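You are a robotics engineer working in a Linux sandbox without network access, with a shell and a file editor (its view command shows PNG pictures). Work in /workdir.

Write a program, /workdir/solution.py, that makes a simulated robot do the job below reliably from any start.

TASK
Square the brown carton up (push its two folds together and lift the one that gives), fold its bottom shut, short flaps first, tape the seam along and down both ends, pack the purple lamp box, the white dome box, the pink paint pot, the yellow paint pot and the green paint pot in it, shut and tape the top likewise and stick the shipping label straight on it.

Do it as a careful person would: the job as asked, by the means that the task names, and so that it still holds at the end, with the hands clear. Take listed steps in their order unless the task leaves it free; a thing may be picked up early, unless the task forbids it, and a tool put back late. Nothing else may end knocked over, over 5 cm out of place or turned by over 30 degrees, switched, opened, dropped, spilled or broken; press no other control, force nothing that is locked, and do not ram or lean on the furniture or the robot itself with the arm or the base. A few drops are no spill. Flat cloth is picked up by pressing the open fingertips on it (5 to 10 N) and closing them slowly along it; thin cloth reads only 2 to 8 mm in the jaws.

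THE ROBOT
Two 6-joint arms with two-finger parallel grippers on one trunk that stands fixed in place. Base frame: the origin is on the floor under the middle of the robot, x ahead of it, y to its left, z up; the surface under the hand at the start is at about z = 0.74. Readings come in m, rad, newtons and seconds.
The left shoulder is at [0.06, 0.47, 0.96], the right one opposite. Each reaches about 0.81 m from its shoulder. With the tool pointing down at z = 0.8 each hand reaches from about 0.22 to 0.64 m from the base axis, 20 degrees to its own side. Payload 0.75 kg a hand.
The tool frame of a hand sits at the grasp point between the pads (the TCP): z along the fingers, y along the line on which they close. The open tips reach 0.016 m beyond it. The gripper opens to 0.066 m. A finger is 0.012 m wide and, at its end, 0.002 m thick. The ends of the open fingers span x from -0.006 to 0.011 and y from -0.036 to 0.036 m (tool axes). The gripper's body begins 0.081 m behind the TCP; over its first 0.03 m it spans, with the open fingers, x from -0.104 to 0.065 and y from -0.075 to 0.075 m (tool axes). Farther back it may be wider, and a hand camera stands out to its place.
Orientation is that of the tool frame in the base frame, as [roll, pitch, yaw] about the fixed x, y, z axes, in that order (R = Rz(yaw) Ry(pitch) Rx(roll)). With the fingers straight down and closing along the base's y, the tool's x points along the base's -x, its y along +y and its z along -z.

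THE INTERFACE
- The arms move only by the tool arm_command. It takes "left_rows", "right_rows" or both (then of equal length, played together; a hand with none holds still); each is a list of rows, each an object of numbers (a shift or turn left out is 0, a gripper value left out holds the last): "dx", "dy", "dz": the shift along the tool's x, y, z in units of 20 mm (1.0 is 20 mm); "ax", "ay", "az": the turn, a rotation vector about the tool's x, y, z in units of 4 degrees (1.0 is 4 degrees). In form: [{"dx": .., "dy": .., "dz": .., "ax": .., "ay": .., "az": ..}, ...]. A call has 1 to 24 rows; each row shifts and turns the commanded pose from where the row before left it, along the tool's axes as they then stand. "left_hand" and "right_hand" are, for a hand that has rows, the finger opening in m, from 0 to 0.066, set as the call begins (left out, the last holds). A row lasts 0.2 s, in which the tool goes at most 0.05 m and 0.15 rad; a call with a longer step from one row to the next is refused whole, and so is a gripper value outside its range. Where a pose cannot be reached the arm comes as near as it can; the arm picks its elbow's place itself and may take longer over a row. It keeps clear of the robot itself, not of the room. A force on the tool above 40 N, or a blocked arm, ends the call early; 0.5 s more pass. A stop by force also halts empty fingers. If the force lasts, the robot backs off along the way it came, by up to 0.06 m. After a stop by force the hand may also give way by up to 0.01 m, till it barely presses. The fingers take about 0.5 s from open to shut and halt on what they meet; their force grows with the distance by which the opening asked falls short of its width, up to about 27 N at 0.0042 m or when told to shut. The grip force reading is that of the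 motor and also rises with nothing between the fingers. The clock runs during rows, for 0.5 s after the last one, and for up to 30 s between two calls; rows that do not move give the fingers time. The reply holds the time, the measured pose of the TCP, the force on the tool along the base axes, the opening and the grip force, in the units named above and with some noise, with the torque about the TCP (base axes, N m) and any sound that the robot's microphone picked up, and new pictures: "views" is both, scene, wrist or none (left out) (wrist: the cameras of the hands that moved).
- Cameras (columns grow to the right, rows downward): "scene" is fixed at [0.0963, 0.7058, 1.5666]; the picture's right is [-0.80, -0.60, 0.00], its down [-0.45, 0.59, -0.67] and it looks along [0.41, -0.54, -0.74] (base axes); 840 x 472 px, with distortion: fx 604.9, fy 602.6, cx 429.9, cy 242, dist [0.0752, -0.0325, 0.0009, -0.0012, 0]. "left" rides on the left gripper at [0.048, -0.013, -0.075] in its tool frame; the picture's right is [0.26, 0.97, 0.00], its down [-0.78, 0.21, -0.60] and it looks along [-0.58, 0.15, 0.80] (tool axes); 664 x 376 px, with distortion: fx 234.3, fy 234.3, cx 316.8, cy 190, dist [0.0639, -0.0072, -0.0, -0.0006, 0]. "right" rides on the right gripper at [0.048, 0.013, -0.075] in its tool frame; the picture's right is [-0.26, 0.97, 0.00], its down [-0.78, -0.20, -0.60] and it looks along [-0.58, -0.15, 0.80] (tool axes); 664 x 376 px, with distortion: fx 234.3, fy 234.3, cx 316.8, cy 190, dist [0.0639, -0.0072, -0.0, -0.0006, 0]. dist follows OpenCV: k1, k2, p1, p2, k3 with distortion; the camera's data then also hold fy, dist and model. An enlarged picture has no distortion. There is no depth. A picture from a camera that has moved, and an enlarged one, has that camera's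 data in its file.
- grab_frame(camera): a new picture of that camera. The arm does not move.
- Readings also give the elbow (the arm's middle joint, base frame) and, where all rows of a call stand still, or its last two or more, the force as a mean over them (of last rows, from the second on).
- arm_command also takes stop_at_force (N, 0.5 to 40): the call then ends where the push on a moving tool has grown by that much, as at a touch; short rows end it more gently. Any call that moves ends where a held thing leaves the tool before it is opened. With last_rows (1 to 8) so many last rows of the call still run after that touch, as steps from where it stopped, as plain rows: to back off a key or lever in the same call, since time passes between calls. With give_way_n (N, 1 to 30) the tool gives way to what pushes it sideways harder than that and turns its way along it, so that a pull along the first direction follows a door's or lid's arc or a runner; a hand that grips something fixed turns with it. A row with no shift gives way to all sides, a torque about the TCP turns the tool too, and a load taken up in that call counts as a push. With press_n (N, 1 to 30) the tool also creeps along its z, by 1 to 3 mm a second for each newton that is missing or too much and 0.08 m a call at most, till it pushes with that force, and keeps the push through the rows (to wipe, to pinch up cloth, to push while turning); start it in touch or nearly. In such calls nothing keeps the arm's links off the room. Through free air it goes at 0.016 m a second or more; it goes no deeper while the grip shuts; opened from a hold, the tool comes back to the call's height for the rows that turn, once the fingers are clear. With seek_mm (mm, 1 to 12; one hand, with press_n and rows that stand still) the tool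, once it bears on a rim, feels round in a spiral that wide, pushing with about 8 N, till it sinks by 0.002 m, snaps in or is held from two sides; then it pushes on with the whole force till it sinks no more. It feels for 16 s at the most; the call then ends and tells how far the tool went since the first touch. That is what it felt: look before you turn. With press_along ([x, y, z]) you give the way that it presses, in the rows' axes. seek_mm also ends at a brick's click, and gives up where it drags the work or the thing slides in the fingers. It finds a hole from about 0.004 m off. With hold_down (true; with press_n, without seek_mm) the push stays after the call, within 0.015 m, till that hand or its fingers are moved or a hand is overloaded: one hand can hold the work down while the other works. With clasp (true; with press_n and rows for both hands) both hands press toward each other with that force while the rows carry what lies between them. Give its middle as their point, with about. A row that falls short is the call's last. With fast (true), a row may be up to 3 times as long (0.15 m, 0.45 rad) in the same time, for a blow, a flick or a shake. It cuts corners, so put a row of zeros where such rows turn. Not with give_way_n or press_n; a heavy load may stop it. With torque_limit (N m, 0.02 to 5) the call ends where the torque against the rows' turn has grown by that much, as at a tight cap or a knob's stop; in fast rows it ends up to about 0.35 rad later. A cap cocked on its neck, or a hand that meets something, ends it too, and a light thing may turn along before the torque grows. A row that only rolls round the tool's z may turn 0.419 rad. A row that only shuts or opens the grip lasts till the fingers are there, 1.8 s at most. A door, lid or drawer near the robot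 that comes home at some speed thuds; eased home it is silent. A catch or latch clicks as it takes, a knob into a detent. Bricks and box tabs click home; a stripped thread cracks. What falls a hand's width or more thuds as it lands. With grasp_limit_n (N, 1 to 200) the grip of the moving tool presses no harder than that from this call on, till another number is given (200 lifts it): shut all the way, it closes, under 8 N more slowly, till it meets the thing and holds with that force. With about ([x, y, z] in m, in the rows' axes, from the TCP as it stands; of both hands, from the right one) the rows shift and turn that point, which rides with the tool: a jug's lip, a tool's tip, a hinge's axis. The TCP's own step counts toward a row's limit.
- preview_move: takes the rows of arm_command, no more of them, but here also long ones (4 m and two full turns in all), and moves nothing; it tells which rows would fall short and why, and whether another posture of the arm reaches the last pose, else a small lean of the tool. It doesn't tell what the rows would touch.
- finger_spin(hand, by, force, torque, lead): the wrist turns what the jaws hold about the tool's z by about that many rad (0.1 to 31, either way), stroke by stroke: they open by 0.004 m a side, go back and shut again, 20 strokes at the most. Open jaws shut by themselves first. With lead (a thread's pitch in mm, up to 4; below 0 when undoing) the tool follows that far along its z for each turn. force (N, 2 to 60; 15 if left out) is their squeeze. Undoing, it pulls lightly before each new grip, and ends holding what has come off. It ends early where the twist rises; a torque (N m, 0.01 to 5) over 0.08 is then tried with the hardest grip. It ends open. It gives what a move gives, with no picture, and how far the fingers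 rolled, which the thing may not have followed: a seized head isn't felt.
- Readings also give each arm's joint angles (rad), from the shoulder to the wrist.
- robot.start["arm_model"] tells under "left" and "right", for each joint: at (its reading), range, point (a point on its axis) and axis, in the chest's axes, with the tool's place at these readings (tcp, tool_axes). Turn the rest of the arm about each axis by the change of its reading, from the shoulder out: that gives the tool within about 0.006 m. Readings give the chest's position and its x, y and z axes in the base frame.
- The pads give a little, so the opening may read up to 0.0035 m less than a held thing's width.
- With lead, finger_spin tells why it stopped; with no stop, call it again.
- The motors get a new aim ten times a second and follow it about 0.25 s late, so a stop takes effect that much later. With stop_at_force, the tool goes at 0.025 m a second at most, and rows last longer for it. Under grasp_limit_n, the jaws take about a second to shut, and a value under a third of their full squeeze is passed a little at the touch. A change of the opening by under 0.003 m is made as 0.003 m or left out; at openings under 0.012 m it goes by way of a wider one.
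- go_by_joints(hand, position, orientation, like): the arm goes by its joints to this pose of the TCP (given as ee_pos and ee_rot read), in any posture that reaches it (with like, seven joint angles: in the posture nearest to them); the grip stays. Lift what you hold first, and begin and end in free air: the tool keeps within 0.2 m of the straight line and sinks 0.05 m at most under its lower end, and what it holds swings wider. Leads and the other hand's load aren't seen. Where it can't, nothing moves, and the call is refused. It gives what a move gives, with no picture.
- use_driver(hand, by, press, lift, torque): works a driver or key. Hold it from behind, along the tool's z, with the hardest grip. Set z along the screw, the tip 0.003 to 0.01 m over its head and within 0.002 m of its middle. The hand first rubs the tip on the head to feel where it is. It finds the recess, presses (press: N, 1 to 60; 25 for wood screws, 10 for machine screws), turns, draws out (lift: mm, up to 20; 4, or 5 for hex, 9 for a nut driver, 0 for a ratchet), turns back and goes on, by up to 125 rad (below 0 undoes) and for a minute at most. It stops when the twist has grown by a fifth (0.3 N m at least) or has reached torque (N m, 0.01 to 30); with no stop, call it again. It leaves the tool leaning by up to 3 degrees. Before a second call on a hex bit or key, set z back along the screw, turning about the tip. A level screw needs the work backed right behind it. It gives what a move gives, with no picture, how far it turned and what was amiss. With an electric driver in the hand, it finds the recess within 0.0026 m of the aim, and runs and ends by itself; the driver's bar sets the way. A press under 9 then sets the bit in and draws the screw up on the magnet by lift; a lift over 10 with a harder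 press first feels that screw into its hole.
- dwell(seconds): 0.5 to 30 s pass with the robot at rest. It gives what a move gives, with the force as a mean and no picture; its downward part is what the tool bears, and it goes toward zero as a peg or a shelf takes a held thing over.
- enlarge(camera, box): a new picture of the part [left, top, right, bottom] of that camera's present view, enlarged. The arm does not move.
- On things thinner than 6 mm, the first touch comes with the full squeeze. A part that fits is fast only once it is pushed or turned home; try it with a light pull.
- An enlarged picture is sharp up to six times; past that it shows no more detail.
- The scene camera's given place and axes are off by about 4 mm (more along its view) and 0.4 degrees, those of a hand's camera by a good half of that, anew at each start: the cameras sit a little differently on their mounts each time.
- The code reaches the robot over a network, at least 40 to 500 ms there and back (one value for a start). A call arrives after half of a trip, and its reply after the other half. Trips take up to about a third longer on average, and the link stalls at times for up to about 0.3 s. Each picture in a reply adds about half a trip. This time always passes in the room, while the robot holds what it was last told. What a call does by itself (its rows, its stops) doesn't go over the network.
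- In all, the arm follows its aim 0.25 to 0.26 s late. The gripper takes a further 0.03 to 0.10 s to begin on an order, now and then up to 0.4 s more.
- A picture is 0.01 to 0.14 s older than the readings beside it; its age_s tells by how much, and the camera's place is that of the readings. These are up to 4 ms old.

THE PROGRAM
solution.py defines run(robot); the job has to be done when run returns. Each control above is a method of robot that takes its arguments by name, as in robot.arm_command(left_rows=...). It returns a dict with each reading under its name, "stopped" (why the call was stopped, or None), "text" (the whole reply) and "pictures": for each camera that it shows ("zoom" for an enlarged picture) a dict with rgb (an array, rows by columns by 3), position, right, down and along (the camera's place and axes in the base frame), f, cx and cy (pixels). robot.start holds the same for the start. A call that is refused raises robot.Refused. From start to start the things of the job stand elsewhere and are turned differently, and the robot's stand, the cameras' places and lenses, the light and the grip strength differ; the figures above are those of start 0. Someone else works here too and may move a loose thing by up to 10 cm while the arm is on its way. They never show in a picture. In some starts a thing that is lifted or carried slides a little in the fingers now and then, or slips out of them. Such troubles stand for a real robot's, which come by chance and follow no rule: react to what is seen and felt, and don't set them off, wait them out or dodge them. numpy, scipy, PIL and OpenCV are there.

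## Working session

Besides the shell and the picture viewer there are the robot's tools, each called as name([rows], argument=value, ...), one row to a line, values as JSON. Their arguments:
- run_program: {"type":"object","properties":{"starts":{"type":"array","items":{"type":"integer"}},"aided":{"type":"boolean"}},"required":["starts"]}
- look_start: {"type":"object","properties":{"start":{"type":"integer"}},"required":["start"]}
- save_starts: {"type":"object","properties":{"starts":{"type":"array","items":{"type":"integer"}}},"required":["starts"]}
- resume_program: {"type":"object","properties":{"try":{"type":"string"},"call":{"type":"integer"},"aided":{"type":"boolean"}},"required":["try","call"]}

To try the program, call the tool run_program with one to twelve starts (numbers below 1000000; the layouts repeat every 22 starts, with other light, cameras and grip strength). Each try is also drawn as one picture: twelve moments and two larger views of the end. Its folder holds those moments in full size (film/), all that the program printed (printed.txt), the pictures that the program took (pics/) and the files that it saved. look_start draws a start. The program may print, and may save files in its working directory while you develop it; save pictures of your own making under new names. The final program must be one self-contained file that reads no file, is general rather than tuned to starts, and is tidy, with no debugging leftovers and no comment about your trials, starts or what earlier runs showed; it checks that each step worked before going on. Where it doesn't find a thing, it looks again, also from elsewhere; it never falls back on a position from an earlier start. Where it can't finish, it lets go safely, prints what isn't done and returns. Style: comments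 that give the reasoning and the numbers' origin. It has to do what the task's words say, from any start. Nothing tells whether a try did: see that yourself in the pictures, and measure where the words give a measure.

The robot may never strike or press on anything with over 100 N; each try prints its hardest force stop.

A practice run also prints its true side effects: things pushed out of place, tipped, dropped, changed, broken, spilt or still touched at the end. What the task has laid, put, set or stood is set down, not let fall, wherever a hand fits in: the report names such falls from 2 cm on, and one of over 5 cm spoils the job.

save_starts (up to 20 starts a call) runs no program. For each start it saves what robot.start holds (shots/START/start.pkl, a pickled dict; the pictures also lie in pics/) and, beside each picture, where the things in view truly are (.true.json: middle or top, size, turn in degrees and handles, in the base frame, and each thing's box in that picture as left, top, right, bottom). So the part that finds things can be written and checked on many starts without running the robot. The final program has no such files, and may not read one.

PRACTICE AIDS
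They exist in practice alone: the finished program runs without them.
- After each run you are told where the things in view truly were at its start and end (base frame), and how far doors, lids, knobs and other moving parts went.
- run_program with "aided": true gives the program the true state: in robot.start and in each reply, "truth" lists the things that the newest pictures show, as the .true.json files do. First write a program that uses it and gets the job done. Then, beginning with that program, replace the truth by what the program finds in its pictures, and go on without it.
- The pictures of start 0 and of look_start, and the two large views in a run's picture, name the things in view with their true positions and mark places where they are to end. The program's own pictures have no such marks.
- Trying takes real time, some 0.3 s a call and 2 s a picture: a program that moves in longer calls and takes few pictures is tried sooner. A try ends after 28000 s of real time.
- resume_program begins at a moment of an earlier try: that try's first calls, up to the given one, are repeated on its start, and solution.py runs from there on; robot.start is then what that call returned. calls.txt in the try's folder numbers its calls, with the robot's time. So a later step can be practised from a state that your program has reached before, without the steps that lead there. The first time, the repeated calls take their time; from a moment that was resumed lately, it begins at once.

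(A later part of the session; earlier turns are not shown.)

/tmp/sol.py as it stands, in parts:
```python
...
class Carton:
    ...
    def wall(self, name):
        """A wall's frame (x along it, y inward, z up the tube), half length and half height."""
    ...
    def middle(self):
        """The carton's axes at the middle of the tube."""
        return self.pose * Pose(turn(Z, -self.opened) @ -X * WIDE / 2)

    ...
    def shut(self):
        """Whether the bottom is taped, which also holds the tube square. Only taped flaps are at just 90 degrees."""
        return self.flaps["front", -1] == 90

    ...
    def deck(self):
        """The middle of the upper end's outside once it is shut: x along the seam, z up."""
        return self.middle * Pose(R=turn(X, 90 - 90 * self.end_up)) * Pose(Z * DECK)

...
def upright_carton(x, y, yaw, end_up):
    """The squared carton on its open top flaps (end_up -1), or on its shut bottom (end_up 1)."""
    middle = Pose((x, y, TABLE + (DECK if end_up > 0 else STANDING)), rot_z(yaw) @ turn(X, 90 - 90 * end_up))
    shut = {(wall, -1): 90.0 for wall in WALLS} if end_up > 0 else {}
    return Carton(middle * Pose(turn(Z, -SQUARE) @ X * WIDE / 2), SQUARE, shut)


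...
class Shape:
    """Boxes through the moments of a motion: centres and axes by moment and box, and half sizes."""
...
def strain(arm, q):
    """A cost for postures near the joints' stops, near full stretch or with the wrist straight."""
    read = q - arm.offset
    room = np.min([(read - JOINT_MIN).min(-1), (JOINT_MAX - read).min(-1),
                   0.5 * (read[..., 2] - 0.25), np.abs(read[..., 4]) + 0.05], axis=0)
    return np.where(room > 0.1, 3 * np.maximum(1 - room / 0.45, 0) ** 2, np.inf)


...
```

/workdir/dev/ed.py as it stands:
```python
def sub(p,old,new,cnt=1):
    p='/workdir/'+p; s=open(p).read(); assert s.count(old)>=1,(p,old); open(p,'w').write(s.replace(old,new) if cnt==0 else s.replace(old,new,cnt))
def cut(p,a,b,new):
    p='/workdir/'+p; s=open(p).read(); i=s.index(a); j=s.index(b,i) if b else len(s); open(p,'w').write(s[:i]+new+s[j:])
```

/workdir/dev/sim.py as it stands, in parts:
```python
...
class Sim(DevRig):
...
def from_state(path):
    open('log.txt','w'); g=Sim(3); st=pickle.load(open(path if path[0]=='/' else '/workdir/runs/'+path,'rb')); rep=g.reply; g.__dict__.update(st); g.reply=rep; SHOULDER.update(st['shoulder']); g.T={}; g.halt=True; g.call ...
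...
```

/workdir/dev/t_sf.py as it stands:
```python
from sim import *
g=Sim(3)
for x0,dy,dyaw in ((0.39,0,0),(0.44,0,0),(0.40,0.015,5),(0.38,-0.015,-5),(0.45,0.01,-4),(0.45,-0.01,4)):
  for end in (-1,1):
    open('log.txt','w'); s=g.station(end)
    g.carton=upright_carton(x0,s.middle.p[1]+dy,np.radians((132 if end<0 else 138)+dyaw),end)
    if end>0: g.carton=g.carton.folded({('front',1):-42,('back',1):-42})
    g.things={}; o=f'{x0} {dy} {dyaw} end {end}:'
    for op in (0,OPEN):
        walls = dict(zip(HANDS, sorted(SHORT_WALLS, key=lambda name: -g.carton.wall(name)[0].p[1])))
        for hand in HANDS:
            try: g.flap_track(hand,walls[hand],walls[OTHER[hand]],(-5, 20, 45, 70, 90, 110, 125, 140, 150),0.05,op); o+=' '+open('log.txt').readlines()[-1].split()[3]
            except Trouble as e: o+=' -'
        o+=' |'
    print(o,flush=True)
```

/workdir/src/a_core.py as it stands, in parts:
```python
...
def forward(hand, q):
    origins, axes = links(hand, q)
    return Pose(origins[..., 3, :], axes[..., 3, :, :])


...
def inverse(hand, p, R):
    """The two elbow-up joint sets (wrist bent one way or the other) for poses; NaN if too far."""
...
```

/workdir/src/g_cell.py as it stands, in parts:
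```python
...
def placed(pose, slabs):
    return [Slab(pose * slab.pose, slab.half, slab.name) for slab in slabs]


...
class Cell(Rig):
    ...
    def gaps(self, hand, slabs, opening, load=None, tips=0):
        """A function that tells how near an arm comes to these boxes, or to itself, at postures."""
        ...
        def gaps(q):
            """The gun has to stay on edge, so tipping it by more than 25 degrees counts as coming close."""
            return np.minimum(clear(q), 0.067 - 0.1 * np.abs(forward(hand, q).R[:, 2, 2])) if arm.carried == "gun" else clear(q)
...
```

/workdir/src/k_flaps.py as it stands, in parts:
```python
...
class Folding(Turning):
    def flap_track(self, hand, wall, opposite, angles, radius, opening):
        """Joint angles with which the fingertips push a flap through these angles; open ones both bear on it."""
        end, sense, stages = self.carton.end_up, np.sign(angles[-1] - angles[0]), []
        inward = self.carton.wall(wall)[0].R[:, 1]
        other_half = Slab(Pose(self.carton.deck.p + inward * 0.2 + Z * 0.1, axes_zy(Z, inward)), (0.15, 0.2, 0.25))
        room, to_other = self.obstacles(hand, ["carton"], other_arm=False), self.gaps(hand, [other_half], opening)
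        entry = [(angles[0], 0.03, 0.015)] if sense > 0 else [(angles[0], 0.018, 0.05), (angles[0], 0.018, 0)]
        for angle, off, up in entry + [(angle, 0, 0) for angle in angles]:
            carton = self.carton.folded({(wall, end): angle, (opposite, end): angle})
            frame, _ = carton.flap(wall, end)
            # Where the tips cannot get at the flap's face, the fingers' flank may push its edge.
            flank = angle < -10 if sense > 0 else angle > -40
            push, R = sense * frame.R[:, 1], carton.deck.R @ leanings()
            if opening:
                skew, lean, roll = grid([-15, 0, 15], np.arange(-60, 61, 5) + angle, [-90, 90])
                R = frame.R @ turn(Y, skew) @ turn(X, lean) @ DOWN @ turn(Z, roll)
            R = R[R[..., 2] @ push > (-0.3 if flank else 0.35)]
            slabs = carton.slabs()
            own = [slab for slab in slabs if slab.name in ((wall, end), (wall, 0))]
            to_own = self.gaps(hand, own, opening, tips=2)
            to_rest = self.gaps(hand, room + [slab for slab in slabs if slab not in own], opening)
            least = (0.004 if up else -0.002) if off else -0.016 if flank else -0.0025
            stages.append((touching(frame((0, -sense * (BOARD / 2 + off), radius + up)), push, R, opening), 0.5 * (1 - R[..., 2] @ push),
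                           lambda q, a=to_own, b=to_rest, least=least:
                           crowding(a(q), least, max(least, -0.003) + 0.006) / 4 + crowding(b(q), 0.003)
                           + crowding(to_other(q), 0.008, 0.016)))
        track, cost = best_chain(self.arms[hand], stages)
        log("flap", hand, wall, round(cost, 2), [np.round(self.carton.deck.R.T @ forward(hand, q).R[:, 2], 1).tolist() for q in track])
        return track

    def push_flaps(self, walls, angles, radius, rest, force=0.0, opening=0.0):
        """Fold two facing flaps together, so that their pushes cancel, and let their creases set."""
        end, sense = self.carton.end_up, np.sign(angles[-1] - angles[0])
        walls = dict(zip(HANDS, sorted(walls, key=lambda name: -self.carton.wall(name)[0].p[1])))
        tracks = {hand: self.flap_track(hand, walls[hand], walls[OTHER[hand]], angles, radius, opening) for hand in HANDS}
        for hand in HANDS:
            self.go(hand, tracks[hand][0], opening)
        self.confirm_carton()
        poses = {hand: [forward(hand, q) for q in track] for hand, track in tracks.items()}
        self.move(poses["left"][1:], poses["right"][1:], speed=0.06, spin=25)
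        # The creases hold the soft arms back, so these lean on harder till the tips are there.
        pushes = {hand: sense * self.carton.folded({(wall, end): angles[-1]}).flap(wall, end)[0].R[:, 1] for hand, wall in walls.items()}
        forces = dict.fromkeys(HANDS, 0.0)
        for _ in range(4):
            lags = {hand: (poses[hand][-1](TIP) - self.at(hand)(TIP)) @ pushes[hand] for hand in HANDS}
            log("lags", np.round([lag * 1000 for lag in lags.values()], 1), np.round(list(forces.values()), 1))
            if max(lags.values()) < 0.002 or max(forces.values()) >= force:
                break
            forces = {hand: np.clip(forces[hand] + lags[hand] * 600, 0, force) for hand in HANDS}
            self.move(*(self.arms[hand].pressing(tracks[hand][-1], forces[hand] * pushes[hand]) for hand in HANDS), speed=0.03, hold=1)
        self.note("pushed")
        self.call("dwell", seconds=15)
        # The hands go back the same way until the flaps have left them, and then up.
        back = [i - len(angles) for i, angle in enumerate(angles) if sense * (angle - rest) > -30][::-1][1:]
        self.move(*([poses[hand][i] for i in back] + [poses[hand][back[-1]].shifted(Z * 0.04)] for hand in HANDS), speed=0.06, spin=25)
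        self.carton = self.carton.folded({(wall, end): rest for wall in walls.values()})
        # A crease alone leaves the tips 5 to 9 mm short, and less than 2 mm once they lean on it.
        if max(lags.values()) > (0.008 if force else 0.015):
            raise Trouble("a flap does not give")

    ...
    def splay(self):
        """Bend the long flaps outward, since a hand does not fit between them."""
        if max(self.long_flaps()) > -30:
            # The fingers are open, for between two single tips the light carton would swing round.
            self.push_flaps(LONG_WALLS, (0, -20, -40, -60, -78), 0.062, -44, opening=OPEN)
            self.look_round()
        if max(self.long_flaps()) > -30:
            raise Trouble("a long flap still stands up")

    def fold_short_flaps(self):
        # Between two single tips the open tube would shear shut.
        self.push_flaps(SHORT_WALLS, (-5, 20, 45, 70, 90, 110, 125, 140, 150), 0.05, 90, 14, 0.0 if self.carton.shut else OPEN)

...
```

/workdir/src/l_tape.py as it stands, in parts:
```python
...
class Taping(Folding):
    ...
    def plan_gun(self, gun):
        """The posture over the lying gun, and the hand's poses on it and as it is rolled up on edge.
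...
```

```bash
cd /workdir/dev; cat > t_sf2.py <<'EOF'
from sim import *
import dv
g=Sim(3); orig=dv.best_chain
def bc(arm,stages,keep=2500):
    o=''
    for poses,price,cost in stages:
        q = inverse(arm.hand, poses.p, poses.R).reshape(-1, 6); own = strain(arm, q) + np.resize(price, len(q)); al=np.isfinite(own)
        c=own[al]+cost(q[al]) if al.any() else np.array([np.inf]); o+=f' {al.sum()}:{c.min():.1f}'
    print(arm.hand,o); return orig(arm,stages,keep)
dv.best_chain=bc
for x0,dy,dyaw in ((0.39,0,0),(0.45,0.01,-4),(0.45,-0.01,4)):
    g.carton=upright_carton(x0,-0.03+dy,np.radians(132+dyaw),-1); g.things={}
    walls = dict(zip(HANDS, sorted(SHORT_WALLS, key=lambda name: -g.carton.wall(name)[0].p[1])))
    for hand in HANDS:
      for op in (0,OPEN):
        try: tr=g.flap_track(hand,walls[hand],walls[OTHER[hand]],(-5, 20, 45, 70, 90, 110, 125, 140, 150),0.05,op)
        except Trouble as e: print('   ',e); continue
        if not op: print('    y:',[np.round(g.carton.deck.R.T@forward(hand,q).R[:,1],1).tolist() for q in tr[::2]])
EOF
python t_sf2.py
```

```text
left  1192:0.2 1193:0.2 2040:0.0 2758:0.0 2762:0.0 2812:0.0 2433:0.7 1899:1.3 1191:2.4 859:7.2
    y: [[0.7, 0.3, -0.6], [0.7, 0.3, -0.6], [0.7, 0.3, -0.6], [0.7, 0.7, -0.2], [0.7, 0.7, 0.0]]
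left  70:0.1 74:0.1 108:0.1 116:0.1 106:0.6 116:0.9 93:4.9 67:5.3 45:inf 32:inf
    the left hand finds no room
right  555:0.1 630:0.1 1143:0.0 1802:0.0 2375:0.0 2650:0.3 2399:0.8 2136:1.4 1609:2.4 1440:6.0
    y: [[-0.6, -0.1, -0.7], [-0.6, -0.3, -0.7], [-0.6, -0.3, -0.7], [-0.8, -0.5, -0.4], [-0.7, -0.7, 0.0]]
right  42:0.3 42:0.1 89:0.2 141:0.1 185:0.5 201:0.7 183:5.0 168:5.4 137:5.8 113:6.1
left  1188:0.1 1181:0.1 2083:0.0 2512:0.0 2524:0.0 2565:0.0 2144:0.7 1560:1.3 960:2.4 591:6.7
    y: [[0.5, 0.7, -0.5], [0.5, 0.7, -0.5], [0.5, 0.7, -0.5], [0.7, 0.7, -0.2], [0.7, 0.7, 0.0]]
left  73:0.1 73:0.2 81:0.1 67:0.2 93:1.1 107:1.4 83:4.9 60:5.3 45:inf 31:inf
    the left hand finds no room
right  407:0.2 518:0.2 970:0.1 1483:0.0 1953:0.1 2133:0.6 1921:2.0 1674:3.8 1254:4.1 1094:8.3
    y: [[-0.7, -0.2, -0.7], [-0.7, -0.4, -0.6], [-0.7, -0.4, -0.6], [-0.8, -0.5, -0.3], [-0.7, -0.7, 0.0]]
right  20:1.1 28:0.8 35:1.4 36:1.3 58:4.9 67:inf 42:6.8 42:7.1 36:8.0 33:8.3
    the right hand finds no room
left  1174:0.2 1176:0.2 2023:0.0 2352:0.0 2310:0.0 2332:0.0 1886:0.7 1333:1.3 748:2.7 498:7.2
    y: [[0.7, 0.3, -0.6], [0.7, 0.3, -0.6], [0.7, 0.3, -0.6], [0.7, 0.7, -0.2], [0.7, 0.7, 0.0]]
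left  70:0.1 72:0.1 102:0.0 99:0.2 90:0.8 101:1.1 80:4.9 53:5.3 34:inf 20:inf
    the left hand finds no room
right  296:0.2 383:0.3 787:0.1 1345:0.1 1877:0.4 2152:1.3 2056:2.5 1863:4.6 1471:4.1 1291:8.4
    y: [[-0.8, -0.2, -0.6], [-0.7, -0.2, -0.7], [-0.7, -0.4, -0.6], [-0.8, -0.5, -0.3], [-0.7, -0.7, 0.0]]
right  0:inf 2:3.5 14:5.9 20:6.0 37:6.1 79:inf 74:inf 90:inf 94:inf 82:7.8
    the right hand finds no room
```

```bash
cd /workdir; cat > /tmp/e.py <<'EOF'
import sys; sys.path.insert(0,'/workdir/dev')
from ed import *
f='src/k_flaps.py'
sub(f,'''            if opening:
''','''            if opening and angle < 50:
''')
sub(f,'''open ones both bear on it."""''','''open ones both bear on it at first."""''')
sub(f,"rest, force=0.0, opening=0.0):","rest, force=0.0, openings=(0.0, 0.0)):")
sub(f,'''angles, radius, opening) for hand in HANDS}
        for hand in HANDS:
            self.go''','''angles, radius, opening) for hand, opening in zip(HANDS, openings)}
        for hand, opening in zip(HANDS, openings):
            self.go''')
sub(f,"-44, opening=OPEN)","-44, openings=(OPEN, OPEN))")
sub(f,'''0.05, 90, 14, 0.0 if self.carton.shut else OPEN)''','''0.05, 90, 14, (0.0 if self.carton.shut else 0.04, 0.0))''')
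sub(f,"# Between two single tips the open tube would shear shut.","# Between two single tips an open tube may shear shut, so for that the left fingers are spread.")
EOF
python /tmp/e.py; cd dev; sed -i 's/for op in (0,OPEN):/for op in (0,0.04,OPEN):/; s/for end in (-1,1)/for end in (-1,)/' t_sf.py; python t_sf.py; cat > t_g.py <<'EOF'
from sim import *
g=from_state(sys.argv[1]); gun=g.things['gun']; print(gun.p,np.degrees(np.arctan2(gun.R[1,0],gun.R[0,0])),{n:np.round(p.p,3) for n,p in g.things.items() if n in('lamp','dome')},g.carton.middle.p)
g.gun_held=GUN_GRIP.inv()
for drop in ([],['lamp'],['dome'],['notice'],['carton']):
    keep=dict(g.things),g.carton
    for d in drop: g.things.pop(d,None)
    if drop==['carton']: g.carton=None
    try: g.plan_gun(gun); print(drop,open('log.txt').readlines()[-1].strip())
    except Trouble as e: print(drop,e)
    g.things,g.carton=keep
EOF
python t_g.py 092_start34/c175.pkl
```

```text
0.39 0 0 end -1: 7.17 6.71 | 7.0 6.56 | 6.94 6.52 |
0.44 0 0 end -1: 6.81 7.69 | 6.66 7.6 | 6.6 9.9 |
0.4 0.015 5 end -1: 7.64 7.18 | 7.46 7.05 | 7.52 7.02 |
0.38 -0.015 -5 end -1: 6.84 6.64 | 6.68 6.48 | 6.63 6.43 |
0.45 0.01 -4 end -1: 6.66 8.31 | 6.56 - | 6.56 - |
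0.45 -0.01 4 end -1: 7.16 8.37 | 6.99 - | 6.93 - |
[ 0.587  -0.4394  0.769 ] 12.599999999999998 {'lamp': array([ 0.315, -0.387,  0.756]), 'dome': array([ 0.318, -0.548,  0.76 ])} [ 0.3873 -0.0205  0.876 ]
[] the right hand finds no room
['lamp'] the right hand finds no room
['dome'] the right hand finds no room
['notice'] gun 15 -0.45 17.1 [-0.0959  0.7923  1.3324 -2.8641 -1.1155 -0.4508] [-0.3662  0.7995  1.3795 -1.9859 -1.5714 -0.3756]
['carton'] the right hand finds no room
```

```bash
cd /workdir/dev; cat >> t_g.py <<'EOF'
n=g.things['notice']; print('notice',n.p,np.degrees(np.arctan2(n.R[1,0],n.R[0,0])))
keep=g.things.pop('notice'); track,way=g.plan_gun(gun); N=placed(keep,PARTS['notice'])
print('bare',np.round(g.gaps('right',N,0.04,())(track)*1000),'laden',np.round(g.gaps('right',N,0.04,placed(g.gun_held,GUN))(track)*1000))
print('gun alone',Shape.of(placed(gun,GUN)).gaps(Shape.of(N)))
EOF
python t_g.py 092_start34/c175.pkl | tail -3; cd ..; python - <<'EOF'
import cv2
im=cv2.imread('/workdir/runs/092_start34/film/'+sorted(__import__('os').listdir('/workdir/runs/092_start34/film'))[-1]); print(im.shape)
cv2.imwrite('/workdir/v/m1.png',cv2.resize(im[:300,200:700],None,fx=1.6,fy=1.6))
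EOF
```

```text
notice [ 0.655 -0.18   0.74 ] -4.0
bare [40. 40. 40. 40. 40. 40. 40. 40.] laden [ -5. -25. -18. -17.  -8.   0.  28.  29.]
gun alone [-0.0215]
(400, 640, 3)
```

View /workdir/v/m1.png

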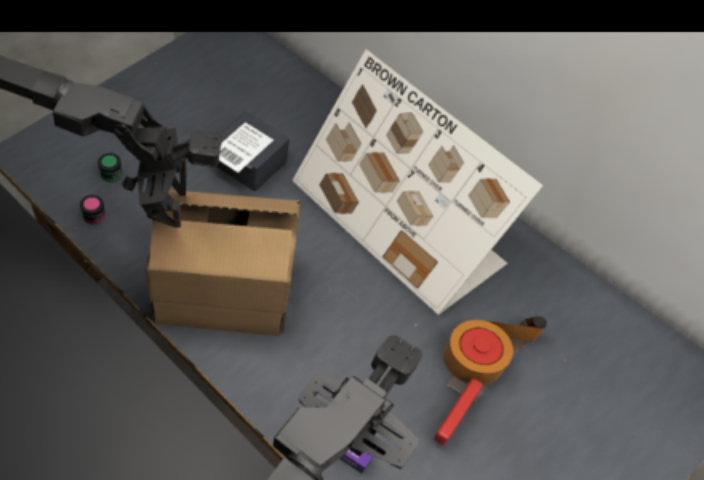

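```bash
cd /workdir; ls; wc -l src/*.py
```

```text
bak
dev
pics
runs
shots
solution.py
src
st
start0
v
   270 src/a_core.py
   231 src/b_rig.py
   130 src/c_carton.py
   148 src/d_calib.py
   220 src/e_plan.py
   209 src/f_see.py
   280 src/g_cell.py
   186 src/h_carry.py
   230 src/i_square.py
   172 src/j_turn.py
    85 src/k_flaps.py
   234 src/l_tape.py
    84 src/m_label.py
    84 src/p_job.py
  2563 total
```

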